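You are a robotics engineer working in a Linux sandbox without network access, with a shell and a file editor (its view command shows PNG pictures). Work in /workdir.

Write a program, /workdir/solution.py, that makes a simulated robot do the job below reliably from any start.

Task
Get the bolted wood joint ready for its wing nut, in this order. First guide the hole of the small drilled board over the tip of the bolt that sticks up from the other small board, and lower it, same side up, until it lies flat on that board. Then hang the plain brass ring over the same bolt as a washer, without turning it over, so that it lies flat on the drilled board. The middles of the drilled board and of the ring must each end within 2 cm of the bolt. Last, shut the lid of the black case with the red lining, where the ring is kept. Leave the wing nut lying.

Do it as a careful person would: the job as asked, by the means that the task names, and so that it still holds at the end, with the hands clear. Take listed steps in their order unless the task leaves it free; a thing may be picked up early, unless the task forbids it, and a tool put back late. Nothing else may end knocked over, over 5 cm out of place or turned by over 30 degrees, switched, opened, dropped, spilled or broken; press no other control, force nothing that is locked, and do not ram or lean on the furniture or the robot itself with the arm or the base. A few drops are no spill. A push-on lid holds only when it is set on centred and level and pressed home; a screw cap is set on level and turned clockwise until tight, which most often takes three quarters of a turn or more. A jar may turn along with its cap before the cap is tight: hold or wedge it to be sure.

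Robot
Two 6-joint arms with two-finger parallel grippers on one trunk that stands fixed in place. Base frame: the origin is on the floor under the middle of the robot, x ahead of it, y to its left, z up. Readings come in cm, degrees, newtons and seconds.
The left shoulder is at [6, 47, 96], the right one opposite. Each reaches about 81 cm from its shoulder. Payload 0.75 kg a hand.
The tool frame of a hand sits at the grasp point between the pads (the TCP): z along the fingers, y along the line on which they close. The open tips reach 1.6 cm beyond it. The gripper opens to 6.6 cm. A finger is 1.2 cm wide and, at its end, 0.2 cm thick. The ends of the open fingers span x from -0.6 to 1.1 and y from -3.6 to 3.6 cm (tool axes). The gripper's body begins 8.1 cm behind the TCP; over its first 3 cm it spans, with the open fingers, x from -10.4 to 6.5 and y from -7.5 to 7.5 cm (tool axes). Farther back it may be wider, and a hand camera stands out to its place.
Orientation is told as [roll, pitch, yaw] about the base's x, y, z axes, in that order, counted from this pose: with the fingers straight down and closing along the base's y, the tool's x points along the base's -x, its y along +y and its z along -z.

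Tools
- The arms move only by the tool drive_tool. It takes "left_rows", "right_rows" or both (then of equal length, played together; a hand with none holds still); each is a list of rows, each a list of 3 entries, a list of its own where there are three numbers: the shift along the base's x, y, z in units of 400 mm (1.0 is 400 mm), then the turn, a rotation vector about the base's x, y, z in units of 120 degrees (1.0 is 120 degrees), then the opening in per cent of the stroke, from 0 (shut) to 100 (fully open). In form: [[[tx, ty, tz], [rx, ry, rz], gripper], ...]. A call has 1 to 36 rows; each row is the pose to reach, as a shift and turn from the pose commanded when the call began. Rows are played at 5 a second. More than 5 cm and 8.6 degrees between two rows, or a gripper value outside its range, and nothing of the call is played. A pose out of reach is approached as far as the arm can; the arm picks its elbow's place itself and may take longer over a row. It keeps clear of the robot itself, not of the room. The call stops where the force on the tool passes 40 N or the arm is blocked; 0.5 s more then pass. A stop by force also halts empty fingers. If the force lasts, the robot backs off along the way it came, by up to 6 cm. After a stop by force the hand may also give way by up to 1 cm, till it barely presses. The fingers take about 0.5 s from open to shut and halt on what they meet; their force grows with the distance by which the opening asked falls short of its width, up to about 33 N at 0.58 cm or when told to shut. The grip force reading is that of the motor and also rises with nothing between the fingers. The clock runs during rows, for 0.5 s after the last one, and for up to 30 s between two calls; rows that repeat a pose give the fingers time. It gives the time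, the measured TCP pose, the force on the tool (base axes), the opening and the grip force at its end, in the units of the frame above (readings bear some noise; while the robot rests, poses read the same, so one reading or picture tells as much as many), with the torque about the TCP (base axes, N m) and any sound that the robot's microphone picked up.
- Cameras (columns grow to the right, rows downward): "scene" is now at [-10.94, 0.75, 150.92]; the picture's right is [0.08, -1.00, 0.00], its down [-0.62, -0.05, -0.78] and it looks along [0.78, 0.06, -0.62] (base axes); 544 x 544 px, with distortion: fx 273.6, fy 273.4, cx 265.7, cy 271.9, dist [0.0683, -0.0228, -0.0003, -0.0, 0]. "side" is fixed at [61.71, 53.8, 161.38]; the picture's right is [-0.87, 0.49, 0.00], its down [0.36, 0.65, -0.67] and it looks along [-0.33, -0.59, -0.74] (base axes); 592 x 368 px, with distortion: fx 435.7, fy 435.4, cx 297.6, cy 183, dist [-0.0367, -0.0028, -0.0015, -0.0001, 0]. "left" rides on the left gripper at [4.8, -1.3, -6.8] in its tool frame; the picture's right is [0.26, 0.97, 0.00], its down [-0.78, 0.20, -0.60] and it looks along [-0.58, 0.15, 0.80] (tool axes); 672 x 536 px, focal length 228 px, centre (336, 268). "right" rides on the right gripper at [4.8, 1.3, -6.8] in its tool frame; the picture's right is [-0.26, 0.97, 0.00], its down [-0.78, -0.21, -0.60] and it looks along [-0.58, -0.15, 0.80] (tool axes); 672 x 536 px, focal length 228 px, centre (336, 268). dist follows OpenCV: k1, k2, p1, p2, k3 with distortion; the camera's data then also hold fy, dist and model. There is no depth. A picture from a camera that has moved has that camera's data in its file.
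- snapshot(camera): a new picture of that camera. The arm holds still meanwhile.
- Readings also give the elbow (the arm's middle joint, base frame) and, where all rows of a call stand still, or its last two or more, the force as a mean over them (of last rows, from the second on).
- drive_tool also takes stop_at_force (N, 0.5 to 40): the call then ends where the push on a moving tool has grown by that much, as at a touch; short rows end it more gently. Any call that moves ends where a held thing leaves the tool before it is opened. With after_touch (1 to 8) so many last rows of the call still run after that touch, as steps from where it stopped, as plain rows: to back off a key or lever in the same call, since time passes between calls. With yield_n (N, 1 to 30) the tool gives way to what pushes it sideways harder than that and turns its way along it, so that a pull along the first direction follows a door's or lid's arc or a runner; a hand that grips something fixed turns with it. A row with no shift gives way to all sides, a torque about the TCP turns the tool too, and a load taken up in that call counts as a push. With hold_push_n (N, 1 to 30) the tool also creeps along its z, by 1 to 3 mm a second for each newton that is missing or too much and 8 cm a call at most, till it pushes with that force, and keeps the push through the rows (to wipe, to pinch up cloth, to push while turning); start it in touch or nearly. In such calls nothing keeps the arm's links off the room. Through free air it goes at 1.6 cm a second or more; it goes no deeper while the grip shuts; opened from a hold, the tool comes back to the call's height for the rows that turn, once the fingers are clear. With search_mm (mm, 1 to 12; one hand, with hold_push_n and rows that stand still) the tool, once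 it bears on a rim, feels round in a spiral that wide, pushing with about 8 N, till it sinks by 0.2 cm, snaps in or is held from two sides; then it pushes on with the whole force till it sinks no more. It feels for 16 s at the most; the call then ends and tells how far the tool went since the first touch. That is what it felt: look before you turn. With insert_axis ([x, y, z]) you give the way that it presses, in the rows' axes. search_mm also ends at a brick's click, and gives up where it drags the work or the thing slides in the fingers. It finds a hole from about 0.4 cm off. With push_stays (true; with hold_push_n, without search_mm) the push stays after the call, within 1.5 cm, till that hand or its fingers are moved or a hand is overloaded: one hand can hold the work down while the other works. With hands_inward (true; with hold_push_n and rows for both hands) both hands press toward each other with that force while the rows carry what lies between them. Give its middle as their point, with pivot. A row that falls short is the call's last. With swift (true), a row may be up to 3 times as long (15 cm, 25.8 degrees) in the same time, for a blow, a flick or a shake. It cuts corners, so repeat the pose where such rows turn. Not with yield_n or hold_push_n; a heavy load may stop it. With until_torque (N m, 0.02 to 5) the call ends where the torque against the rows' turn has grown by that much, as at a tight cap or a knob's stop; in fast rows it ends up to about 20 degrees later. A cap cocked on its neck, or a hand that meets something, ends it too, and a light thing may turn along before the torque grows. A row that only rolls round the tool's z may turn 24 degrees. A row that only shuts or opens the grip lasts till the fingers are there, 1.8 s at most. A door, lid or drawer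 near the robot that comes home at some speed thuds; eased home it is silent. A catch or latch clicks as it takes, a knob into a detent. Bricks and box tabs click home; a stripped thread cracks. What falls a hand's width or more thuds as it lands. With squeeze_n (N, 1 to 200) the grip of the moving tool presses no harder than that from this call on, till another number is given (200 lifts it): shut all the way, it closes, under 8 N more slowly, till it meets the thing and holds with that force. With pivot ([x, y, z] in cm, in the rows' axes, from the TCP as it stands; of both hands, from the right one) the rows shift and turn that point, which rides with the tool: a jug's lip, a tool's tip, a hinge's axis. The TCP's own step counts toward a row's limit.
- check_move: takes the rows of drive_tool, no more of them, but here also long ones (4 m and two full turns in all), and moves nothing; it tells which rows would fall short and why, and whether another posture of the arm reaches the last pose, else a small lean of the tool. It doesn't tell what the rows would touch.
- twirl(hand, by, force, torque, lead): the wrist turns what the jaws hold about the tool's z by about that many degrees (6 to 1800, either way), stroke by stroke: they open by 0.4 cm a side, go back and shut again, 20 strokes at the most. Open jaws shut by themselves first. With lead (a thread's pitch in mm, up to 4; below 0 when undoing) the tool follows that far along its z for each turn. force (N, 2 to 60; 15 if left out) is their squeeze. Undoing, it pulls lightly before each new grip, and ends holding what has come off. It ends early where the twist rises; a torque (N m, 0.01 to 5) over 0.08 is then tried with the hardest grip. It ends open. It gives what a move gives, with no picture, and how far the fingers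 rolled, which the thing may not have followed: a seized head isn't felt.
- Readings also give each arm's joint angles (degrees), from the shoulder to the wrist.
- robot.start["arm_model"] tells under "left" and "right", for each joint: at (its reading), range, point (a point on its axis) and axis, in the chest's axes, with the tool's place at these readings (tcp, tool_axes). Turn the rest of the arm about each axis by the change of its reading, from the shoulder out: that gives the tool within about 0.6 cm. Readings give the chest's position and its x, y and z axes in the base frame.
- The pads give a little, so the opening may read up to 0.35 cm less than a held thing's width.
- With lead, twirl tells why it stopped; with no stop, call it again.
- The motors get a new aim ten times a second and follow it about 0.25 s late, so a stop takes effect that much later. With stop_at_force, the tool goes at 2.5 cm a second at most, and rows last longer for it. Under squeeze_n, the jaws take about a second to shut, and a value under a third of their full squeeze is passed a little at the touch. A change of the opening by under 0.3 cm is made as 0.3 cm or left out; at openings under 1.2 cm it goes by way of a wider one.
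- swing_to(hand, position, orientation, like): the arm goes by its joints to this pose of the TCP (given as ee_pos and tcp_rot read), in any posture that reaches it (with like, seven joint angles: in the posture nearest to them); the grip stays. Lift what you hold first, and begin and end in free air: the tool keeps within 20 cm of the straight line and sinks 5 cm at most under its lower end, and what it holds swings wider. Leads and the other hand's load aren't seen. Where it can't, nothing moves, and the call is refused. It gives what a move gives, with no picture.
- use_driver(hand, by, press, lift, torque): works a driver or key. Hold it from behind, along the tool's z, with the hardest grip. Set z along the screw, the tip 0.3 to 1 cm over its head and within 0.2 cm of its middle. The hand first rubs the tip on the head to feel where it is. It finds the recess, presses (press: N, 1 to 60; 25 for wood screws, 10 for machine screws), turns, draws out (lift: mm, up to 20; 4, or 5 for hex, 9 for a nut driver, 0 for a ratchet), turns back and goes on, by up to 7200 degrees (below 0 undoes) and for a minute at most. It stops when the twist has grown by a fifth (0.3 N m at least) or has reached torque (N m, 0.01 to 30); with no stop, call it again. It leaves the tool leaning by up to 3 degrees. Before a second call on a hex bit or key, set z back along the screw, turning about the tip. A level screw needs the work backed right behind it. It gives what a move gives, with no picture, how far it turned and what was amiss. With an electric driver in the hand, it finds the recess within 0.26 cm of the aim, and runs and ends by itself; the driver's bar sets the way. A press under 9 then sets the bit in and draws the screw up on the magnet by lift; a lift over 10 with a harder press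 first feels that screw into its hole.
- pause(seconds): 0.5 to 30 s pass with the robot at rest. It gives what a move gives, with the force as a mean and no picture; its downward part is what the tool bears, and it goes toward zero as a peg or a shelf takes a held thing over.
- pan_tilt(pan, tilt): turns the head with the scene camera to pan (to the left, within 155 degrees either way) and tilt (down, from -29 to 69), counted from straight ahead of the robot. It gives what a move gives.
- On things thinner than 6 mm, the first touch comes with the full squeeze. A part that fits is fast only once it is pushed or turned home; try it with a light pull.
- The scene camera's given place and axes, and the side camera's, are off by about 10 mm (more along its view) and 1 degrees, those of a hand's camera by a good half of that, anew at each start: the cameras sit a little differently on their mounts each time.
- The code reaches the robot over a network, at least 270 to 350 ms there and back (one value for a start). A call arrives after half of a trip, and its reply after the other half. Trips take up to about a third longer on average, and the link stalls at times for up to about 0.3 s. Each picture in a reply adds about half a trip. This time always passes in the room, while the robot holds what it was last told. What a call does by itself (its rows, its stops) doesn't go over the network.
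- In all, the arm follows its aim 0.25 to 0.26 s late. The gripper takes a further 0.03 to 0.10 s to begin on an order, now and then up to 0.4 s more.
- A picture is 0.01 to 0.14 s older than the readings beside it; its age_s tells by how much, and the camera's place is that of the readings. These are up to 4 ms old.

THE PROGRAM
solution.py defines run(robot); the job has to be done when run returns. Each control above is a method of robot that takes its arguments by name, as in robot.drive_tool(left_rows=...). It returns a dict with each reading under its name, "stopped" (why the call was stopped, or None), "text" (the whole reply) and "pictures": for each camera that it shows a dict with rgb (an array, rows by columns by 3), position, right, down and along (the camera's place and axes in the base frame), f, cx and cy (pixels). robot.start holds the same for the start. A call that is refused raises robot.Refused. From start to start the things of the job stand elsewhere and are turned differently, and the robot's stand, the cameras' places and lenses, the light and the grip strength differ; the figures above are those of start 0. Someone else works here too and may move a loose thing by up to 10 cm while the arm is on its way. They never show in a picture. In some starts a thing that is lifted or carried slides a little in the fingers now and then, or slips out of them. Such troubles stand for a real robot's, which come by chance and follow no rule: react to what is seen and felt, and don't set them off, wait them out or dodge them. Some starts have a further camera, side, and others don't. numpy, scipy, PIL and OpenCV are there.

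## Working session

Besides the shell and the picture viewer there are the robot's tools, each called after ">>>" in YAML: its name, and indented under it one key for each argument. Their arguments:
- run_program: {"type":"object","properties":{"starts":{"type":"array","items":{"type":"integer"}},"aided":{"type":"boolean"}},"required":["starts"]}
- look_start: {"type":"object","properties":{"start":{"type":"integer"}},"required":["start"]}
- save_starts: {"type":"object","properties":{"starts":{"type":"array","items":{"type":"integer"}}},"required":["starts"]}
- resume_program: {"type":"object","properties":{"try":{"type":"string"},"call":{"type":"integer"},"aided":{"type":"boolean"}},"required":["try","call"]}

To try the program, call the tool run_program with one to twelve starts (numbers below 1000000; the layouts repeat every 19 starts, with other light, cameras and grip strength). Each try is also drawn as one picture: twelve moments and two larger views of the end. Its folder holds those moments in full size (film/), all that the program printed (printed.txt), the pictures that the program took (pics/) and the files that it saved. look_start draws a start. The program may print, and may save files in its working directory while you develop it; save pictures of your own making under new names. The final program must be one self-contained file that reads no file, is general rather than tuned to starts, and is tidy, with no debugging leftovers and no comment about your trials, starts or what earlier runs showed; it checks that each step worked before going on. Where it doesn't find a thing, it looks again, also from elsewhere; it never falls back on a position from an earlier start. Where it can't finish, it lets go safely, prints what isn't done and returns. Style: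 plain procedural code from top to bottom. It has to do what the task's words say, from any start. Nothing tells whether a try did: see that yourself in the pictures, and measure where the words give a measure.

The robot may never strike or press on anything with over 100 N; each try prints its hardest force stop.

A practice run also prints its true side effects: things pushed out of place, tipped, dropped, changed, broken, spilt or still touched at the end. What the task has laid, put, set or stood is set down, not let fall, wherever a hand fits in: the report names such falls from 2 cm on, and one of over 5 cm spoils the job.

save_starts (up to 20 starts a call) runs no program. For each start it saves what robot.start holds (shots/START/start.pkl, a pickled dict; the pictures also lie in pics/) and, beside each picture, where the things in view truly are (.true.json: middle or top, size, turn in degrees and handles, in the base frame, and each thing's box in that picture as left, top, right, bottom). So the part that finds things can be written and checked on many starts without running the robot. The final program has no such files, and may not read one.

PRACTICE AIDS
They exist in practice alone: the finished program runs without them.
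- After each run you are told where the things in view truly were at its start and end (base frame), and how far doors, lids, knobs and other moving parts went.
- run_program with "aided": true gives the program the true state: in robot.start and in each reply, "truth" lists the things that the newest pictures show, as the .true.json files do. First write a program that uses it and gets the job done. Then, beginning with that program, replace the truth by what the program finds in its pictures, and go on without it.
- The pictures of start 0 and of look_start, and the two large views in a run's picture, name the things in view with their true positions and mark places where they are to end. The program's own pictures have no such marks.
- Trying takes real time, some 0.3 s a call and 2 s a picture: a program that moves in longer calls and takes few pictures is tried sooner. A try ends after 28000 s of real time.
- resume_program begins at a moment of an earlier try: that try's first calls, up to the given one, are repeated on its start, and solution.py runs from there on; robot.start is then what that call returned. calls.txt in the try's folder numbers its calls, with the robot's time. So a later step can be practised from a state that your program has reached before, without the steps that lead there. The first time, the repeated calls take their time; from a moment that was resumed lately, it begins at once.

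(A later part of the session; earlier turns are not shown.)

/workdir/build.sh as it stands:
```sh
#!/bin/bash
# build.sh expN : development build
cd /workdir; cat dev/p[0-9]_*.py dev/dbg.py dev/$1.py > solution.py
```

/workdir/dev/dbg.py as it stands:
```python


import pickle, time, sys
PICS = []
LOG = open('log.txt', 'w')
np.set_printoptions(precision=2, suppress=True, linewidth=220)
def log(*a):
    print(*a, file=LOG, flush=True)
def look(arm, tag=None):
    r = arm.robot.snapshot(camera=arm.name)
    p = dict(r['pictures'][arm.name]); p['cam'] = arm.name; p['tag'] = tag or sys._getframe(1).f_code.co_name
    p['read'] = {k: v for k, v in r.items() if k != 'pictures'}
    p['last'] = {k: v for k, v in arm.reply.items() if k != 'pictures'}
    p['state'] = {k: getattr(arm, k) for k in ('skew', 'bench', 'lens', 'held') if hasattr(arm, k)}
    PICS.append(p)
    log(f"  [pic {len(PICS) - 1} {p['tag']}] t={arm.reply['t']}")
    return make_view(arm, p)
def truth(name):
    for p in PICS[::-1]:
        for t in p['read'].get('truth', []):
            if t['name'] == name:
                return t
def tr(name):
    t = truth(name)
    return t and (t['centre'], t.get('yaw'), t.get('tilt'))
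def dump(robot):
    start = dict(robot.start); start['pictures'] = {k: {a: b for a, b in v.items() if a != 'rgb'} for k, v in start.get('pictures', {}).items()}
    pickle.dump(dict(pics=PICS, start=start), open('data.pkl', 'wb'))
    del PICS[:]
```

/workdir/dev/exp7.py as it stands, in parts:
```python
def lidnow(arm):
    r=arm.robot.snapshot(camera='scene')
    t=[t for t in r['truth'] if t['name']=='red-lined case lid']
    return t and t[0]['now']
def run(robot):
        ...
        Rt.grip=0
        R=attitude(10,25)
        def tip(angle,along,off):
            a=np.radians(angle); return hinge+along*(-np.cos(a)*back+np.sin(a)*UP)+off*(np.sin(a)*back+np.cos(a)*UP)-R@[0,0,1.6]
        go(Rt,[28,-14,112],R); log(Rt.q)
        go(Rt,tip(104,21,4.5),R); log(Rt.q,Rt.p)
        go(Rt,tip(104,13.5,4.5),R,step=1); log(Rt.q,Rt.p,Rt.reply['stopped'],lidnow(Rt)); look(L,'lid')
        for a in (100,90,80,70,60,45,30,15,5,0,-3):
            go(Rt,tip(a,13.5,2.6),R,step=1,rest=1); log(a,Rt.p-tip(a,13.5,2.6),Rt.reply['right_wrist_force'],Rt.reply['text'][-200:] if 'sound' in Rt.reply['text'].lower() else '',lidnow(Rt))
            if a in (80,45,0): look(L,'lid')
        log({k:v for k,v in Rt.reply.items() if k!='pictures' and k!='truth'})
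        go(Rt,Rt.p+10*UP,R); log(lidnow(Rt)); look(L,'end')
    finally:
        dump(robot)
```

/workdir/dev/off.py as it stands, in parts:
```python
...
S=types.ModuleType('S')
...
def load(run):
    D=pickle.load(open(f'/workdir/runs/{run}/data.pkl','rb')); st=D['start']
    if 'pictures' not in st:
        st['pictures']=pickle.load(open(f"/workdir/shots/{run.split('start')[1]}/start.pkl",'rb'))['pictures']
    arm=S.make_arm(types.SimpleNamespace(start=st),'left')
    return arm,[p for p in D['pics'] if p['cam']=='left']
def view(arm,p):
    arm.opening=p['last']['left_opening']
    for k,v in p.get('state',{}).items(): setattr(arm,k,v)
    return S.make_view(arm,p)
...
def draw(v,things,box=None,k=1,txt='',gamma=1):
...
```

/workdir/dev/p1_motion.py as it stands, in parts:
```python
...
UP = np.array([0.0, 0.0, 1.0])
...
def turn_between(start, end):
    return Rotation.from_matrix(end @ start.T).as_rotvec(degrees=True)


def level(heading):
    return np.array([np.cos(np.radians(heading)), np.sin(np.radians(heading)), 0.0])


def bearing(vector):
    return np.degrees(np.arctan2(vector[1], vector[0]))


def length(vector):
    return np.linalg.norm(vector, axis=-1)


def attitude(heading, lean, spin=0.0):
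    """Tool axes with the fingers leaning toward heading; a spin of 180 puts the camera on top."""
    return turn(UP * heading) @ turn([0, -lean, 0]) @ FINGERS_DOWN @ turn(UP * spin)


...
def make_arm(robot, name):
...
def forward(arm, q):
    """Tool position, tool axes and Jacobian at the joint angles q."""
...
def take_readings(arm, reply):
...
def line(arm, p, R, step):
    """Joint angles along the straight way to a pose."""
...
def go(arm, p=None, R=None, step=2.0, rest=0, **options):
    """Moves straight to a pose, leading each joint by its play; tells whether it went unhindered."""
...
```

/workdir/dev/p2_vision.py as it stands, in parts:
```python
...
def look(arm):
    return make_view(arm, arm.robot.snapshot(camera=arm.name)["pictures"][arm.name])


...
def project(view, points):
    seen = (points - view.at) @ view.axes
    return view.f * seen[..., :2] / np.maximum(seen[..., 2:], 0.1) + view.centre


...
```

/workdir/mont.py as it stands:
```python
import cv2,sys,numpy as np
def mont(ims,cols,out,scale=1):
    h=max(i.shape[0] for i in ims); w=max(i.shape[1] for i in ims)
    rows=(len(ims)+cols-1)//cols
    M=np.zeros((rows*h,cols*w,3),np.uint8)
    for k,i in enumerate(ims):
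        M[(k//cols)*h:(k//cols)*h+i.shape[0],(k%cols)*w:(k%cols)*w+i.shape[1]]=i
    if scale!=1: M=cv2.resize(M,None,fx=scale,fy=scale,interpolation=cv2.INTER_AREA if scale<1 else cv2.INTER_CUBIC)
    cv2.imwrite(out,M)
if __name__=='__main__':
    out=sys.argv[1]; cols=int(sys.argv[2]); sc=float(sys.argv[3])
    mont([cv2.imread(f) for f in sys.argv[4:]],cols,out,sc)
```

View /workdir/v/a.png

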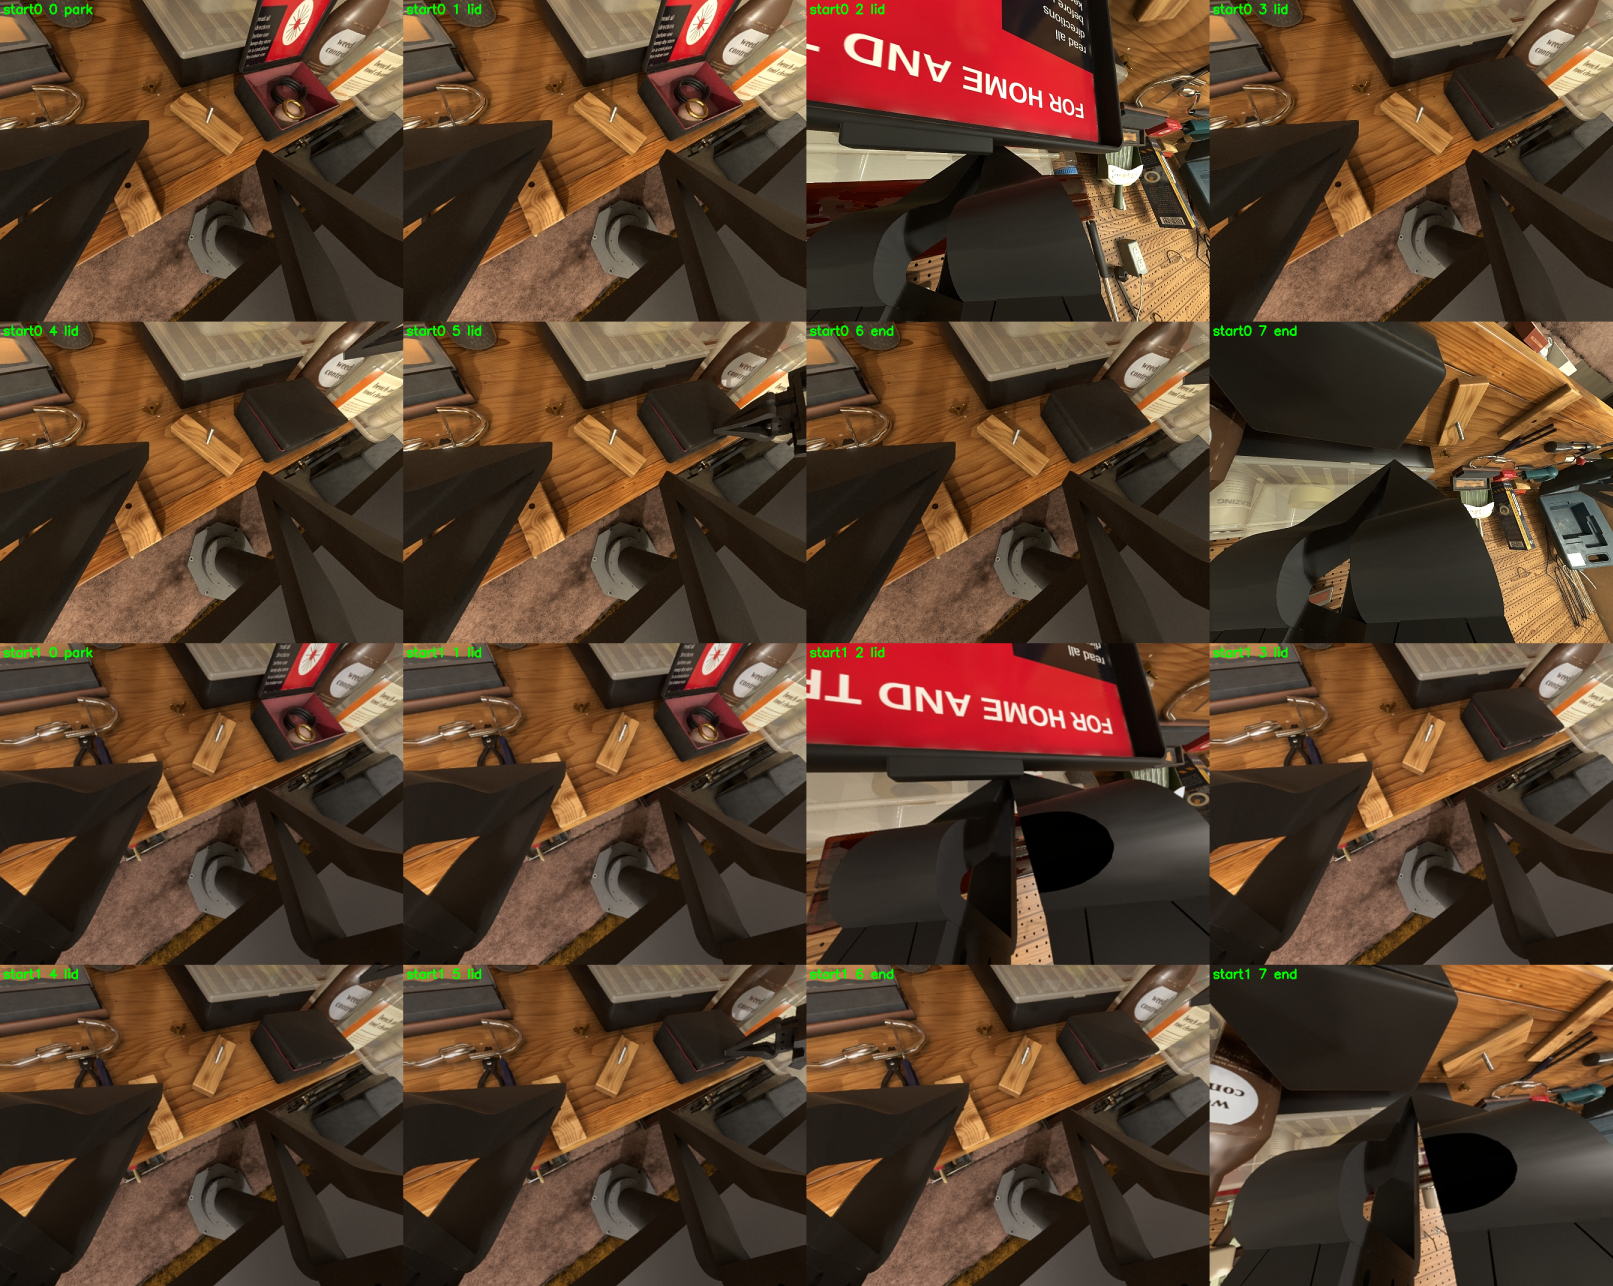

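```bash
cd /workdir && python3 - <<'E'
import pickle
D=pickle.load(open('runs/010_start0/data.pkl','rb'))
for p in D['pics']:
    for k in ('last','read'):
        t=p[k].get('text','')
        if 'click' in t or 'thud' in t: print(p['tag'],k,[l for l in t.split('\n') if 'click' in l or 'thud' in l],[x for x in p[k] if 'left' not in x and 'right' not in x])
E
cd dev; cat > exp8.py <<'E'


def lidnow(arm):
    r=arm.robot.snapshot(camera='scene')
    t=[t for t in r['truth'] if t['name'] in('red-lined case lid','red-lined case')]
    return [a.get('now',a['centre']) for a in t],snd(r)
def snd(r): return [l for l in r['text'].split('\n') if 'click' in l or 'thud' in l or 'sound' in l.lower()]
def run(robot):
    global LOG
    LOG=open('log.txt','w')
    L,Rt=make_arm(robot,'left'),make_arm(robot,'right')
    try:
        lid=[t for t in robot.start['truth'] if t['name']=='red-lined case lid'][0]
        go(Rt,[22,-30,116],attitude(0,0))
        go(L,[34,14,110],attitude(0,10,90))
        R=attitude(0,30,180)
        go(L,[36,12,105],R)
        go(L,[36,10,94],attitude(-45,65,180)); look(L,'park')
        left=np.array(lid['axis']); back=np.cross(left,UP)
        hinge=np.array(lid['pivot'])+1*left
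        h=bearing(hinge+8*back-Rt.shoulder)
        z=attitude(h,33)[:,2]; x=-(left-z*(left@z)); x/=length(x); R=np.c_[x,np.cross(z,x),z]
        far=R[:,1]*np.sign(R[:,1]@back)
        def on(angle,along,off):
            a=np.radians(angle); return hinge+along*(-np.cos(a)*back+np.sin(a)*UP)+off*(np.sin(a)*back+np.cos(a)*UP)
        def rep(tag): log(tag,Rt.p,Rt.q.round(0),Rt.reply['right_wrist_force'],Rt.reply['stopped'],snd(Rt.reply),lidnow(Rt))
        go(Rt,[30,-14,112],R); rep('a')
        start=on(104,15.4,2.3)+2*back-2*UP-1.6*z-3.3*far
        go(Rt,start+7.5*UP,R); rep('over'); look(L,'lid')
        go(Rt,start,R,step=1); rep('in'); look(L,'lid'); look(Rt,'lid')
        for a in (95,85,75):
            go(Rt,on(a,15.4,2.3)+.9*z-3.3*far,R,step=1,rest=1); rep(a)
        look(L,'lid')
        for a in (70,60,50,40,30,20,12):
            go(Rt,on(a,15.4,0)+.4*z+3.3*far,R,step=1,rest=1); rep(a)
            if a in (50,20,12): look(L,'lid')
        for k in range(3):
            go(Rt,Rt.p-1.2*back-.3*UP,R,step=.4,rest=1); rep('out')
        look(L,'lid')
        go(Rt,Rt.p+4*UP,R); Rt.grip=0
        R=attitude(h+10,10); spot=on(0,14,2.3)-R@[0,0,1.6]
        go(Rt,spot+3*UP,R); rep('above')
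        for d in (-.5,0,.5,1,1.5,2,3,4,5):
            p0=spot-d*UP
            q=line(Rt,p0,R,9)[-1]; Rt.slack=Rt.slack
            here=forward(Rt,Rt.q+Rt.slack)[0]
            r=robot.drive_tool(right_rows=[[[0,0,-(2.9 if d<0 else .5 if d<=2 else 1)*k/3/40],[0,0,0],0] for k in (1,2,3,3)]); take_readings(Rt,r); rep(f'press {d}')
            if snd(r) or r['stopped']: break
        robot.drive_tool(right_rows=[[[0,0,k*2/40],[0,0,0],0] for k in range(1,8)]); log(lidnow(Rt)); look(L,'end')
    finally:
        dump(robot)
E
cd .. && ./build.sh exp8
```

```text
end last ['heard: click'] ['stopped', 'text', 't', 'chest position', 'chest axes', 'head pan, tilt', 'heard', 'truth']
```

>>> run_program:
  starts: [1,2,4]
  aided: true

```text
start 1: the program ran to its end; ended at 81 s after 59 calls; force stops 0; side effects: none; picture: runs/011_start1/film.png
truly, at the start (base frame, cm): drilled board middle [44.2, 20.6, 80.9], turned -90.0 degrees; board with bolt middle [49.9, 4.2, 83.1], turned -50.0 degrees; brass ring middle [42.9, -15.3, 85.4], turned -90.0 degrees; red-lined case lid middle [57.7, -20.4, 92.2], turned to 104.0 degrees (shut 0.0, open 104.0); cleaner spray trigger middle [46.7, -35.1, 102.6], turned to -0.0 degrees (shut 0.0, open 22.0); weed control spray trigger middle [55.9, -34.5, 102.6], turned to -0.0 degrees (shut 0.0, open 22.0); cleaner spray bottle middle [44.3, -37.8, 93.5], turned -132.0 degrees; buffing pad middle [42.9, -15.3, 82.9], turned -90.0 degrees; weed control spray bottle middle [53.5, -37.2, 93.5], turned -132.0 degrees; red-lined case middle [47.0, -19.8, 82.5], turned -93.0 degrees; coiled black cable middle [48.8, -23.4, 81.6]; glue bottle cap middle [35.8, -53.3, 91.1], turned -150.0 degrees; glue bottle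 middle [35.8, -53.3, 86.2], turned -150.0 degrees; putty tin middle [46.3, -58.5, 90.8], turned -150.0 degrees; smoked plastic case lid middle [74.9, -17.1, 104.3], turned to -0.0 degrees (shut 0.0, open 100.0); steel rod middle [50.3, -61.2, 97.2], turned 2.0 degrees
truly, at the end (base frame, cm): drilled board middle [44.2, 20.6, 80.9], turned -90.0 degrees; board with bolt middle [49.9, 4.2, 83.1], turned -50.0 degrees; brass ring middle [43.1, -15.2, 85.4], turned -90.0 degrees; red-lined case lid middle [47.1, -19.8, 86.2], turned to -0.0 degrees (shut 0.0, open 104.0); buffing pad middle [43.1, -15.2, 82.9], turned -90.0 degrees; cleaner spray trigger middle [46.7, -35.1, 102.6], turned to -0.0 degrees (shut 0.0, open 22.0); red-lined case middle [47.2, -19.8, 82.5], turned -93.0 degrees; coiled black cable middle [48.9, -23.4, 81.6]; cleaner spray bottle middle [44.3, -37.8, 93.5], turned -132.0 degrees; weed control spray trigger middle [55.9, -34.5, 102.6], turned to -0.0 degrees (shut 0.0, open 22.0); weed control spray bottle middle [53.5, -37.2, 93.5], turned -132.0 degrees; small screwdriver middle [57.7, 26.2, 82.0], turned -2.0 degrees; pliers handle middle [53.7, 28.6, 80.4], turned to 0.0 degrees (shut 0.0, open 30.0); wing nut middle [62.0, 8.0, 81.0], turned -90.0 degrees; pliers middle [53.5, 30.5, 80.4], turned -12.0 degrees; bent chrome tube middle [62.6, 25.3, 81.1], turned -106.0 degrees
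truly, parts that move: red-lined case lid turns from 0 (shut) to 104 (open) degrees: 104 at the start, -0 to 104 on the way, -0 at the end; cleaner spray trigger turns from 0 (shut) to 22 (open) degrees: -0 at the start, -0 to -0 on the way, -0 at the end; weed control spray trigger turns from 0 (shut) to 22 (open) degrees: -0 at the start, -0 to -0 on the way, -0 at the end; smoked plastic case lid turns from 0 (shut) to 100 (open) degrees: -0 at the start, -0 to -0 on the way, -0 at the end; pliers handle turns from 0 (shut) to 30 (open) degrees: 0 at the start, 0 to 0 on the way, 0 at the end; clear storage box lid turns from 0 (shut) to 100 (open) degrees: -0 at the start, -0 to -0 on the way, -0 at the end; parts organiser lid turns from 0 (shut) to 92 (open) degrees: -0 at the start, -0 to -0 on the way, -0 at the end

start 2: the program ran to its end; ended at 79 s after 59 calls; force stops 0; side effects: none; picture: runs/011_start2/film.png
truly, at the start (base frame, cm): drilled board middle [42.2, 16.3, 80.9], turned -90.0 degrees; board with bolt middle [39.2, 4.8, 83.1], turned 30.0 degrees; brass ring middle [37.9, -15.3, 85.4], turned -90.0 degrees; red-lined case lid middle [52.7, -20.4, 92.2], turned to 104.0 degrees (shut 0.0, open 104.0); cleaner spray trigger middle [41.7, -35.1, 102.6], turned to -0.0 degrees (shut 0.0, open 22.0); weed control spray trigger middle [50.9, -34.5, 102.6], turned to -0.0 degrees (shut 0.0, open 22.0); cleaner spray bottle middle [39.3, -37.8, 93.5], turned -132.0 degrees; weed control spray bottle middle [48.5, -37.2, 93.5], turned -132.0 degrees; buffing pad middle [37.9, -15.3, 82.9], turned -90.0 degrees; coiled black cable middle [43.8, -23.4, 81.6]; red-lined case middle [42.0, -19.8, 82.5], turned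 -93.0 degrees; glue bottle cap middle [30.8, -53.3, 91.1], turned -150.0 degrees; smoked plastic case lid middle [69.9, -17.1, 104.3], turned to -0.0 degrees (shut 0.0, open 100.0); smoked plastic case middle [70.0, -17.1, 101.0], turned -90.0 degrees; glue bottle middle [30.8, -53.3, 86.2], turned -150.0 degrees; 50 mm bolt middle [59.9, -21.6, 80.9], turned -75.0 degrees
truly, at the end (base frame, cm): drilled board middle [42.2, 16.3, 80.9], turned -90.0 degrees; board with bolt middle [39.2, 4.8, 83.1], turned 30.0 degrees; brass ring middle [38.1, -15.2, 85.4], turned -90.0 degrees; red-lined case lid middle [42.1, -19.7, 86.2], turned to -0.0 degrees (shut 0.0, open 104.0); buffing pad middle [38.1, -15.2, 82.9], turned -90.0 degrees; cleaner spray trigger middle [41.7, -35.1, 102.6], turned to -0.0 degrees (shut 0.0, open 22.0); red-lined case middle [42.1, -19.7, 82.5], turned -93.0 degrees; coiled black cable middle [43.9, -23.4, 81.6]; cleaner spray bottle middle [39.3, -37.8, 93.5], turned -132.0 degrees; weed control spray trigger middle [50.9, -34.5, 102.6], turned to -0.0 degrees (shut 0.0, open 22.0); small screwdriver middle [52.7, 26.2, 82.0], turned -2.0 degrees; wing nut middle [57.0, 8.0, 81.0], turned -90.0 degrees; pliers handle middle [48.7, 28.6, 80.4], turned to 0.0 degrees (shut 0.0, open 30.0); weed control spray bottle middle [48.5, -37.2, 93.5], turned -132.0 degrees; pliers middle [48.5, 30.5, 80.4], turned -12.0 degrees; bent chrome tube middle [57.6, 25.3, 81.1], turned -106.0 degrees
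truly, parts that move: red-lined case lid turns from 0 (shut) to 104 (open) degrees: 104 at the start, -0 to 104 on the way, -0 at the end; cleaner spray trigger turns from 0 (shut) to 22 (open) degrees: -0 at the start, -0 to -0 on the way, -0 at the end; weed control spray trigger turns from 0 (shut) to 22 (open) degrees: -0 at the start, -0 to -0 on the way, -0 at the end; smoked plastic case lid turns from 0 (shut) to 100 (open) degrees: -0 at the start, -0 to -0 on the way, -0 at the end; pliers handle turns from 0 (shut) to 30 (open) degrees: 0 at the start, 0 to 0 on the way, 0 at the end; clear storage box lid turns from 0 (shut) to 100 (open) degrees: -0 at the start, -0 to -0 on the way, -0 at the end; parts organiser lid turns from 0 (shut) to 92 (open) degrees: -0 at the start, -0 to -0 on the way, -0 at the end

start 4: the program ran to its end; ended at 77 s after 57 calls; force stops 0; side effects: none; picture: runs/011_start4/film.png
truly, at the start (base frame, cm): drilled board middle [41.4, 21.0, 80.9], turned -90.0 degrees; board with bolt middle [39.1, 6.2, 83.1], turned -84.0 degrees; brass ring middle [37.9, -15.3, 85.4], turned -90.0 degrees; red-lined case lid middle [52.7, -20.4, 92.2], turned to 104.0 degrees (shut 0.0, open 104.0); cleaner spray trigger middle [41.7, -35.1, 102.6], turned to -0.0 degrees (shut 0.0, open 22.0); weed control spray trigger middle [50.9, -34.5, 102.6], turned to -0.0 degrees (shut 0.0, open 22.0); cleaner spray bottle middle [39.3, -37.8, 93.5], turned -132.0 degrees; weed control spray bottle middle [48.5, -37.2, 93.5], turned -132.0 degrees; buffing pad middle [37.9, -15.3, 82.9], turned -90.0 degrees; coiled black cable middle [43.8, -23.4, 81.6]; red-lined case middle [42.0, -19.8, 82.5], turned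 -93.0 degrees; glue bottle cap middle [30.8, -53.3, 91.1], turned -150.0 degrees; smoked plastic case lid middle [69.9, -17.1, 104.3], turned to -0.0 degrees (shut 0.0, open 100.0); glue bottle middle [30.8, -53.3, 86.2], turned -150.0 degrees; smoked plastic case middle [70.0, -17.1, 101.0], turned -90.0 degrees; putty tin middle [41.3, -58.5, 90.8], turned -150.0 degrees
truly, at the end (base frame, cm): drilled board middle [41.4, 21.0, 80.9], turned -90.0 degrees; board with bolt middle [39.1, 6.2, 83.1], turned -84.0 degrees; brass ring middle [37.9, -15.3, 85.4], turned -90.0 degrees; red-lined case lid middle [41.9, -19.8, 86.2], turned to -0.0 degrees (shut 0.0, open 104.0); buffing pad middle [37.9, -15.3, 82.9], turned -90.0 degrees; cleaner spray trigger middle [41.7, -35.1, 102.6], turned to -0.0 degrees (shut 0.0, open 22.0); red-lined case middle [42.0, -19.8, 82.5], turned -93.0 degrees; coiled black cable middle [43.8, -23.4, 81.6]; small screwdriver middle [52.7, 26.2, 82.0], turned -2.0 degrees; weed control spray trigger middle [50.9, -34.5, 102.6], turned to -0.0 degrees (shut 0.0, open 22.0); cleaner spray bottle middle [39.3, -37.8, 93.5], turned -132.0 degrees; wing nut middle [57.0, 8.0, 81.0], turned -90.0 degrees; pliers handle middle [48.7, 28.6, 80.4], turned to 0.0 degrees (shut 0.0, open 30.0); weed control spray bottle middle [48.5, -37.2, 93.5], turned -132.0 degrees; pliers middle [48.5, 30.5, 80.4], turned -12.0 degrees; bent chrome tube middle [57.6, 25.3, 81.1], turned -106.0 degrees
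truly, parts that move: red-lined case lid turns from 0 (shut) to 104 (open) degrees: 104 at the start, -0 to 104 on the way, -0 at the end; cleaner spray trigger turns from 0 (shut) to 22 (open) degrees: -0 at the start, -0 to -0 on the way, -0 at the end; weed control spray trigger turns from 0 (shut) to 22 (open) degrees: -0 at the start, -0 to -0 on the way, -0 at the end; smoked plastic case lid turns from 0 (shut) to 100 (open) degrees: -0 at the start, -0 to -0 on the way, -0 at the end; pliers handle turns from 0 (shut) to 30 (open) degrees: 0 at the start, 0 to 0 on the way, 0 at the end; clear storage box lid turns from 0 (shut) to 100 (open) degrees: -0 at the start, -0 to -0 on the way, -0 at the end; parts organiser lid turns from 0 (shut) to 92 (open) degrees: -0 at the start, -0 to -0 on the way, -0 at the end
```

```bash
cd /workdir && for s in 1 2 4; do grep -v '\[pic' runs/011_start$s/log.txt; done
```

```text
a [ 29.9  -13.89 111.02] [ 63.  -7.  94. -20.  69. -25.] [-0.6, 2.0, 8.0] None [] ([104.0, [47.0, -19.8, 82.5]], [])
over [ 59.07 -19.88 103.79] [ 27.  27.  61.  -0.  59. -64.] [-22.1, -10.9, -8.7] None [] ([104.0, [47.0, -19.8, 82.5]], [])
in [ 58.94 -19.95  96.98] [ 27.  28.  74.  -1.  45. -64.] [5.4, 1.7, 5.7] None [] ([104.0, [47.0, -19.8, 82.5]], [])
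95 [ 56.11 -19.04  98.11] [ 30.  23.  79.  -4.  45. -59.] [21.5, 11.2, 2.3] None [] ([100.9, [47.0, -19.8, 82.5]], [])
85 [ 53.24 -18.97  98.45] [ 32.  18.  87.  -5.  42. -57.] [18.6, 11.6, 2.7] None [] ([89.7, [47.0, -19.8, 82.5]], [])
75 [ 50.73 -18.84  98.43] [ 34.  14.  92.  -7.  41. -53.] [17.1, 10.0, 2.9] None [] ([80.2, [47.0, -19.8, 82.5]], [])
70 [ 52.28 -18.7  100.17] [ 33.  16.  85.  -5.  46. -56.] [-16.8, -10.3, -4.8] None [] ([80.1, [47.0, -19.8, 82.5]], [])
60 [ 50.15 -19.02  99.95] [ 34.  13.  92.  -7.  43. -53.] [17.3, 10.9, 2.3] None [] ([80.1, [47.0, -19.8, 82.5]], [])
50 [ 47.9  -18.58  98.06] [ 36.  11.  98.  -9.  39. -50.] [17.3, 10.8, 1.4] None [] ([49.0, [47.1, -19.8, 82.5]], [])
40 [ 46.02 -18.74  96.39] [ 38.   9. 104. -11.  35. -46.] [13.3, 8.9, -0.3] None [] ([39.9, [47.1, -19.8, 82.5]], [])
30 [ 44.42 -18.67  94.11] [ 40.   9. 109. -15.  31. -41.] [7.6, 4.5, 1.8] None [] ([29.6, [47.1, -19.8, 82.5]], [])
20 [ 43.17 -18.68  91.26] [ 41.  10. 113. -19.  27. -36.] [3.0, 1.3, 6.4] None [] ([18.4, [47.1, -19.8, 82.5]], [])
12 [ 42.71 -18.54  89.5 ] [ 41.  11. 115. -21.  23. -33.] [-1.3, -0.9, 4.0] None [] ([11.8, [47.1, -19.8, 82.5]], [])
out [ 41.71 -18.33  89.57] [ 43.  10. 117. -25.  23. -28.] [13.4, 10.8, -4.0] None [] ([7.7, [47.1, -19.8, 82.5]], [])
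out [ 40.48 -18.35  89.37] [ 44.   9. 119. -28.  22. -23.] [12.4, 11.0, -4.1] None [] ([2.6, [47.1, -19.8, 82.5]], [])
out [ 39.36 -18.17  89.2 ] [ 46.   8. 121. -29.  22. -22.] [12.2, 10.5, -4.7] None [] ([2.6, [47.1, -19.8, 82.5]], [])
above [ 40.36 -18.74  91.59] [40. 16. 98. -2. 57.  5.] [-12.9, -11.1, -3.1] None [] ([2.6, [47.1, -19.8, 82.5]], [])
press -0.5 [ 40.75 -18.49  89.05] [40. 18. 99. -2. 53.  6.] [-0.1, -0.5, 4.6] None [] ([2.6, [47.1, -19.8, 82.5]], [])
press 0 [ 40.74 -18.51  88.67] [40. 19. 99. -2. 53.  6.] [3.5, 2.8, 7.9] None [] ([2.4, [47.1, -19.8, 82.5]], [])
press 0.5 [ 40.8  -18.46  88.48] [ 40.  19. 100.  -2.  52.   6.] [0.8, 0.5, 10.5] None [] ([1.8, [47.2, -19.8, 82.5]], [])
press 1 [ 40.83 -18.39  88.02] [ 40.  19. 100.  -2.  51.   6.] [2.8, 1.8, 12.9] None ['heard: click'] ([-0.0, [47.2, -19.7, 82.5]], [])
([-0.0, [47.2, -19.8, 82.5]], [])
a [ 29.98 -13.72 111.  ] [ 63.  -7.  94. -19.  67. -26.] [-0.5, 0.8, 7.3] None [] ([104.0, [42.0, -19.8, 82.5]], [])
over [ 53.92 -20.16 103.92] [ 29.  17.  77.  -0.  54. -62.] [-15.4, -7.3, -3.4] None [] ([104.0], [])
in [ 54.09 -19.91  97.15] [ 30.  19.  87.  -2.  40. -61.] [3.4, -0.2, 5.8] None [] ([104.0, [42.0, -19.8, 82.5]], [])
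95 [ 51.04 -19.02  98.32] [ 33.  15.  92.  -5.  40. -55.] [16.1, 9.4, 1.4] None [] ([100.6, [42.0, -19.8, 82.5]], [])
85 [ 48.27 -18.86  98.31] [ 35.  11.  98.  -7.  39. -52.] [15.5, 9.6, 1.6] None [] ([89.1, [42.0, -19.8, 82.5]], [])
75 [ 45.47 -18.74  98.16] [ 38.   7. 102.  -9.  38. -49.] [13.9, 10.3, 0.6] None [] ([78.6, [42.0, -19.8, 82.5]], [])
70 [ 47.48 -18.87 100.36] [ 36.   9.  96.  -7.  43. -52.] [-11.8, -7.8, -4.6] None [] ([78.4, [42.0, -19.8, 82.5]], [])
60 [ 45.12 -18.98 100.03] [ 38.   5. 102.  -8.  41. -49.] [13.2, 10.1, 3.3] None [] ([78.4, [42.0, -19.8, 82.5]], [])
50 [ 43.1  -18.8   98.09] [ 40.   4. 107. -11.  37. -44.] [13.5, 9.0, 1.3] None [] ([49.5, [42.0, -19.8, 82.5]], [])
40 [ 40.93 -18.77  96.17] [ 42.   2. 113. -14.  34. -39.] [12.1, 10.6, 0.0] None [] ([39.0, [42.0, -19.8, 82.5]], [])
30 [ 39.42 -18.53  93.71] [ 44.   3. 117. -18.  29. -34.] [1.3, 0.6, 7.7] None [] ([28.6, [42.0, -19.8, 82.5]], [])
20 [ 38.28 -18.6   91.59] [ 46.   4. 121. -23.  25. -27.] [1.0, 0.9, 6.1] None [] ([19.4, [42.0, -19.8, 82.5]], [])
12 [ 37.78 -18.53  89.5 ] [ 47.   6. 123. -30.  22. -20.] [0.5, 0.6, 6.5] None [] ([11.6, [42.0, -19.8, 82.5]], [])
out [ 36.65 -18.34  89.57] [ 48.   5. 125. -33.  21. -15.] [9.7, 11.2, -5.1] None [] ([6.9, [42.0, -19.8, 82.5]], [])
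out [ 35.46 -18.22  89.37] [ 50.   4. 126. -33.  22. -13.] [10.2, 9.0, -5.2] None [] ([2.6, [42.0, -19.8, 82.5]], [])
out [ 34.26 -18.18  89.09] [ 52.   3. 128. -35.  22. -10.] [10.8, 10.2, -5.0] None [] ([2.6, [42.0, -19.8, 82.5]], [])
above [ 35.49 -18.65  91.42] [ 45.  10. 107.  -3.  55.   8.] [-10.7, -8.5, -1.8] None [] ([2.6, [42.0, -19.8, 82.5]], [])
press -0.5 [ 35.69 -18.53  88.95] [ 45.  12. 109.  -3.  50.   9.] [1.2, 3.1, 5.9] None [] ([2.6, [42.0, -19.8, 82.5]], [])
press 0 [ 35.72 -18.5   88.65] [ 45.  13. 109.  -2.  49.   9.] [-0.3, 1.1, 11.0] None [] ([2.1, [42.0, -19.8, 82.5]], [])
press 0.5 [ 35.82 -18.37  88.52] [ 45.  13. 109.  -3.  49.   9.] [0.6, 0.3, 14.9] None [] ([1.6, [42.1, -19.7, 82.5]], [])
press 1 [ 35.84 -18.34  88.09] [ 45.  13. 109.  -3.  48.   9.] [-1.0, -0.8, 16.8] None ['heard: click'] ([-0.0, [42.2, -19.7, 82.5]], [])
([-0.0, [42.1, -19.7, 82.5]], [])
a [ 30.04 -13.97 111.07] [ 62.  -8.  95. -19.  68. -26.] [-0.1, 1.4, 7.2] None [] ([104.0, [42.0, -19.8, 82.5]], [])
over [ 53.79 -19.97 103.88] [ 30.  17.  77.  -1.  54. -62.] [-16.8, -9.3, -4.8] None [] ([104.0], [])
in [ 54.04 -19.95  97.16] [ 30.  19.  88.  -1.  40. -61.] [3.3, 2.8, 6.6] None [] ([104.0, [42.0, -19.8, 82.5]], [])
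95 [ 51.06 -19.05  98.12] [ 33.  15.  92.  -5.  40. -55.] [16.9, 9.5, -0.6] None [] ([100.2, [42.0, -19.8, 82.5]], [])
85 [ 48.22 -18.81  98.37] [ 35.  11.  97.  -6.  39. -52.] [16.4, 10.2, 1.6] None [] ([89.0, [42.0, -19.8, 82.5]], [])
75 [ 45.67 -18.68  98.37] [ 38.   7. 102.  -9.  38. -48.] [15.0, 10.4, 0.3] None [] ([79.5, [42.0, -19.8, 82.5]], [])
70 [ 47.45 -18.97 100.16] [ 36.   9.  96.  -6.  43. -53.] [-14.1, -10.2, -5.3] None [] ([79.2, [42.0, -19.8, 82.5]], [])
60 [ 45.23 -18.83 100.15] [ 38.   5. 101.  -8.  41. -49.] [15.4, 11.5, 1.1] None [] ([79.2, [42.0, -19.8, 82.5]], [])
50 [ 42.84 -18.86  98.02] [ 40.   3. 108. -11.  37. -44.] [14.4, 11.8, 0.5] None [] ([48.5, [42.0, -19.8, 82.5]], [])
40 [ 40.98 -18.62  96.23] [ 43.   2. 113. -15.  33. -38.] [14.2, 11.6, -0.8] None [] ([39.0, [42.0, -19.8, 82.5]], [])
30 [ 39.39 -18.74  93.74] [ 44.   3. 118. -18.  29. -34.] [1.5, 0.3, 6.9] None [] ([28.4, [42.0, -19.8, 82.5]], [])
20 [ 38.36 -18.5   91.6 ] [ 46.   4. 120. -23.  26. -28.] [3.1, 1.7, 8.1] None [] ([19.9, [42.0, -19.8, 82.5]], [])
12 [ 37.65 -18.48  89.58] [ 47.   6. 124. -29.  22. -21.] [1.4, 1.7, 7.0] None [] ([11.6, [42.0, -19.8, 82.5]], [])
out [ 36.54 -18.48  89.46] [ 48.   5. 126. -33.  21. -15.] [12.3, 12.3, -4.2] None [] ([7.3, [42.0, -19.8, 82.5]], [])
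out [ 35.45 -18.34  89.26] [ 50.   4. 127. -34.  22. -13.] [10.6, 10.7, -7.7] None [] ([2.6, [42.0, -19.8, 82.5]], [])
out [ 34.22 -18.35  89.02] [ 52.   3. 128. -37.  22.  -9.] [10.2, 10.5, -7.0] None [] ([2.6, [42.0, -19.8, 82.5]], [])
above [ 35.48 -18.58  91.57] [ 45.  10. 107.  -3.  55.   9.] [-11.2, -10.9, -2.4] None [] ([2.6, [42.0, -19.8, 82.5]], [])
press -0.5 [ 35.7  -18.25  89.15] [ 45.  12. 108.  -3.  50.  10.] [1.5, 2.4, 6.2] None [] ([2.6, [42.0, -19.8, 82.5]], [])
press 0 [ 35.68 -18.21  88.81] [ 45.  13. 109.  -3.  49.  10.] [1.6, 2.3, 10.1] None [] ([1.9, [42.0, -19.8, 82.5]], [])
press 0.5 [ 35.67 -18.18  88.4 ] [ 45.  13. 109.  -3.  49.  10.] [-2.3, -0.5, 11.4] None ['heard: click'] ([0.2, [42.0, -19.8, 82.5]], [])
([-0.0, [42.0, -19.8, 82.5]], [])
```

```bash
cd /workdir/dev && cat > t12.py <<'E'
from off import *
arm,P=load('009_start0'); print(list(P[3]['read'].keys())); print({k:v for k,v in P[3].items() if k in('position','right','age_s','cx')}); print(arm.limits.tolist())
for run in ('009_start0','009_start1','007_start3'):
    arm,P=load(run)
    for p in P[:14:3]:
        S.take_readings(arm,p['last']); v=view(arm,p); print(run,v.hand.at-arm.p,S.turn_between(arm.R,v.hand.axes) if 0 else '',end=';')
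    print()
ims=[]
for run in ('007_start0','007_start3','007_start7'):
    arm,P=load(run)
    for i in (8,9,11,13,14,15,16,17,20,21,22,24):
        v=view(arm,P[i]); c=S.project(v,v.hand.at+.8*S.level(0))
        ims.append(draw(v,[],(c[0]-22,c[1]-22,44,44),3,str(i),.6))
mont(ims,12,'/workdir/v/a.png')
E
python3 t12.py
```

```text
['stopped', 'text', 'taken', 'truth']
{'position': array([ 33.01,  -3.92, 104.35]), 'right': array([-0.56, -0.81,  0.18]), 'cx': 336.0, 'age_s': 0.027}
[[-175.0, 175.0], [-104.0, 70.0], [2.0, 178.0], [-175.0, 175.0], [-105.0, 126.0], [-175.0, 175.0]]
009_start0 [-0.17 -0.06 -0.08] ;009_start0 [-0.18 -0.02 -0.03] ;009_start0 [-0.21 -0.02 -0.02] ;009_start0 [-0.2   0.   -0.03] ;009_start0 [-0.23 -0.01 -0.04] ;
009_start1 [ 0.03  0.26 -0.01] ;009_start1 [0.09 0.21 0.02] ;009_start1 [ 0.09  0.21 -0.02] ;009_start1 [0.1  0.22 0.01] ;009_start1 [ 0.11  0.24 -0.  ] ;
007_start3 [-0.18  0.19 -0.08] ;007_start3 [-0.21  0.17 -0.06] ;007_start3 [-0.18  0.23 -0.03] ;007_start3 [-0.16  0.2  -0.06] ;007_start3 [-0.18  0.18 -0.06] ;
```

View /workdir/v/a.png

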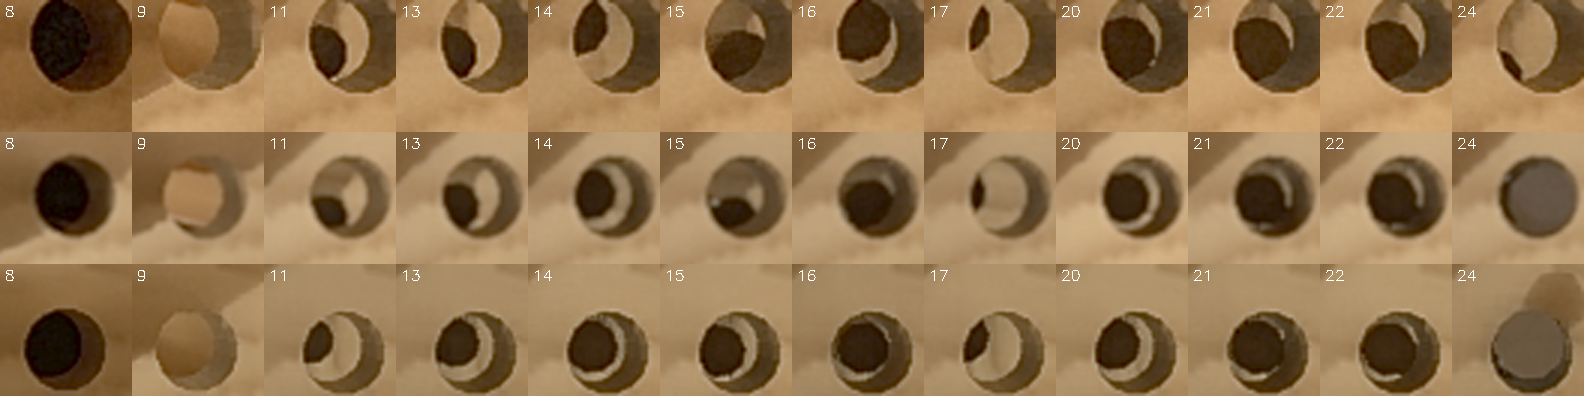

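```bash
cd /workdir && ls runs/009_start1/film; python3 - <<'E'
import json,numpy as np
for s in range(19):
    T={}
    for c in ('scene','side','left','right'):
        try: T.update({t['name']:t for t in json.load(open(f'shots/{s}/pics/000_{c}.true.json'))['things']})
        except FileNotFoundError: pass
    g=lambda n:(T[n]['centre'][:2],T[n].get('yaw')) if n in T else None
    print(s,g('drilled board'),g('board with bolt'),g('brass ring'))
E
```

```text
00_0s.png
01_7s.png
02_12s.png
03_19s.png
04_25s.png
05_31s.png
06_43s.png
07_49s.png
08_54s.png
09_60s.png
10_67s.png
11_70s.png
0 ([39.1, 24.4], -90.0) ([44.4, 6.4], 22.0) ([37.9, -10.3], -90.0)
1 ([44.2, 20.6], -90.0) ([49.9, 4.2], -50.0) ([42.9, -15.3], -90.0)
2 ([42.2, 16.3], -90.0) ([39.2, 4.8], 30.0) ([37.9, -15.3], -90.0)
3 ([37.3, 19.0], -90.0) ([39.6, 4.6], -95.0) ([37.9, -15.3], -90.0)
4 ([41.4, 21.0], -90.0) ([39.1, 6.2], -84.0) ([37.9, -15.3], -90.0)
5 ([35.3, 15.3], -90.0) ([34.0, -1.9], 5.0) ([32.9, -15.3], -90.0)
6 ([39.9, 20.4], -90.0) ([44.6, 5.7], -80.0) ([37.9, -15.3], -90.0)
7 ([39.6, 23.1], -90.0) ([44.6, 13.0], -173.0) ([37.9, -10.3], -90.0)
8 ([43.4, 14.2], -90.0) ([47.1, 2.7], 162.0) ([42.9, -10.3], -90.0)
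9 ([55.5, 15.3], -90.0) ([46.2, 0.6], 58.0) ([42.9, -15.3], -90.0)
10 ([44.2, 18.6], -90.0) ([47.0, 3.2], -7.0) ([42.9, -15.3], -90.0)
11 ([38.6, 25.2], -90.0) ([41.0, 10.3], 103.0) ([37.9, -10.3], -90.0)
12 ([38.7, 23.9], -90.0) ([42.4, 7.1], -72.0) ([37.9, -10.3], -90.0)
13 ([39.1, 20.9], -90.0) ([45.7, 10.2], -33.0) ([37.9, -10.3], -90.0)
14 ([42.0, 21.2], -90.0) ([43.1, 7.4], -95.0) ([37.9, -10.3], -90.0)
15 ([53.3, 19.4], -90.0) ([41.2, 5.6], 93.0) ([37.9, -10.3], -90.0)
16 ([41.4, 18.5], -90.0) ([42.4, 2.9], 176.0) ([37.9, -10.3], -90.0)
17 ([45.7, 23.2], -90.0) ([51.9, 5.9], -123.0) ([42.9, -10.3], -90.0)
18 ([46.2, 18.5], -90.0) ([47.5, 3.0], 84.0) ([42.9, -15.3], -90.0)
```

View /workdir/runs/009_start1/film.png

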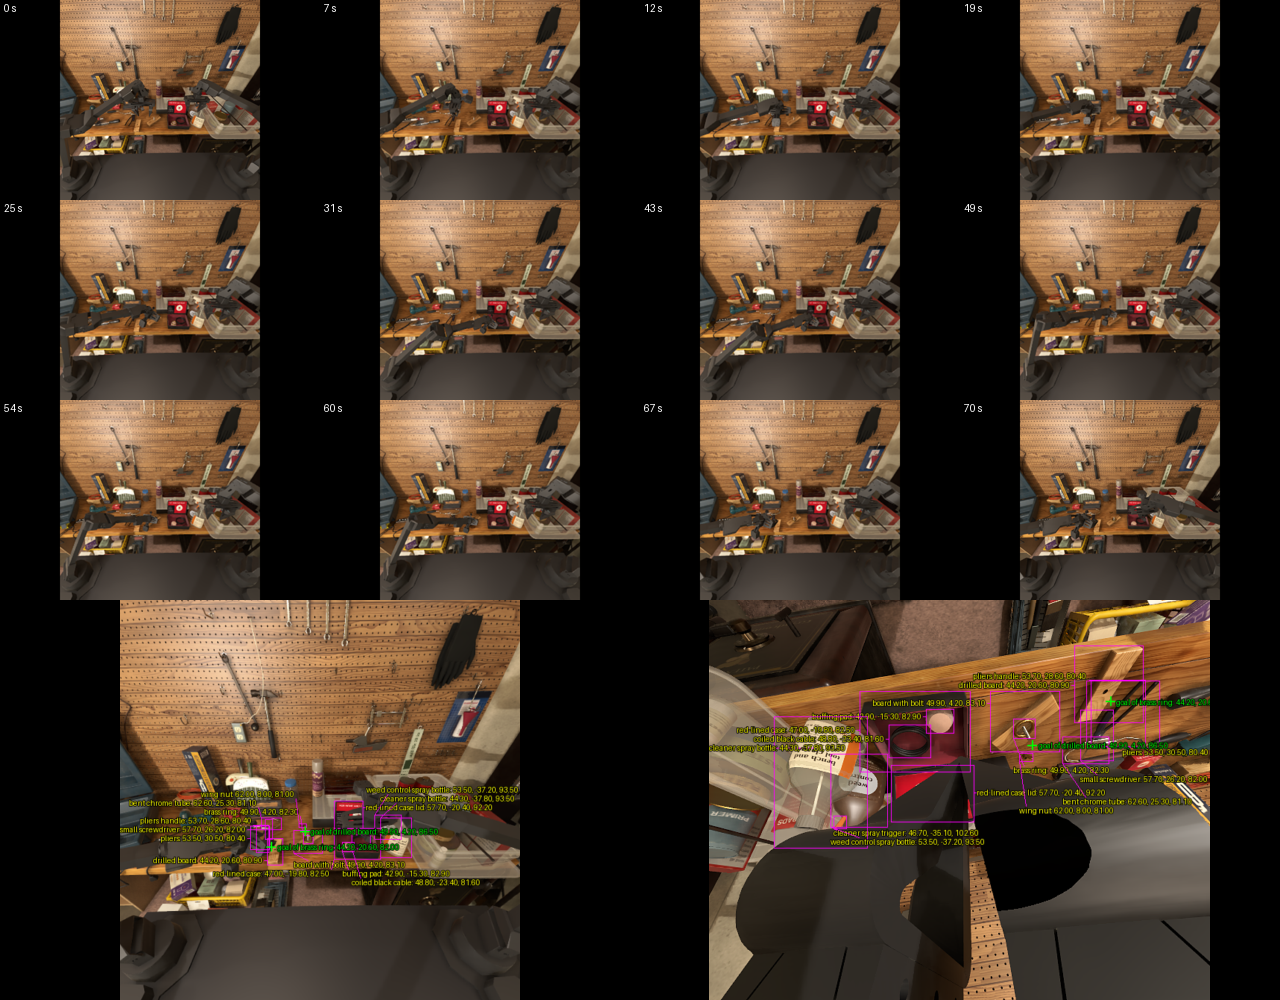

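```bash
cd /workdir && python3 - <<'E'
import cv2,numpy as np
from mont import mont
a=cv2.imread('runs/009_start1/film/06_43s.png'); print(a.shape)
b=cv2.imread('runs/009_start0/film/06_43s.png') if __import__('os').path.exists('runs/009_start0/film/06_43s.png') else None
import glob
ims=[]
for f in ['runs/009_start1/film/06_43s.png',sorted(glob.glob('runs/009_start0/film/*'))[6],sorted(glob.glob('runs/009_start0/film/*'))[9]]:
    a=cv2.imread(f); print(a.shape)
    a=(255*(a/255)**.55).astype(np.uint8)
    if a.shape[1]==544: a=a[270:400,190:370]
    else: a=a[100:330,150:470]
    ims.append(cv2.resize(a,(540,390),interpolation=cv2.INTER_CUBIC))
mont(ims,3,'v/a.png')
E
```

```text
(400, 640, 3)
(400, 640, 3)
(400, 640, 3)
(400, 640, 3)
```

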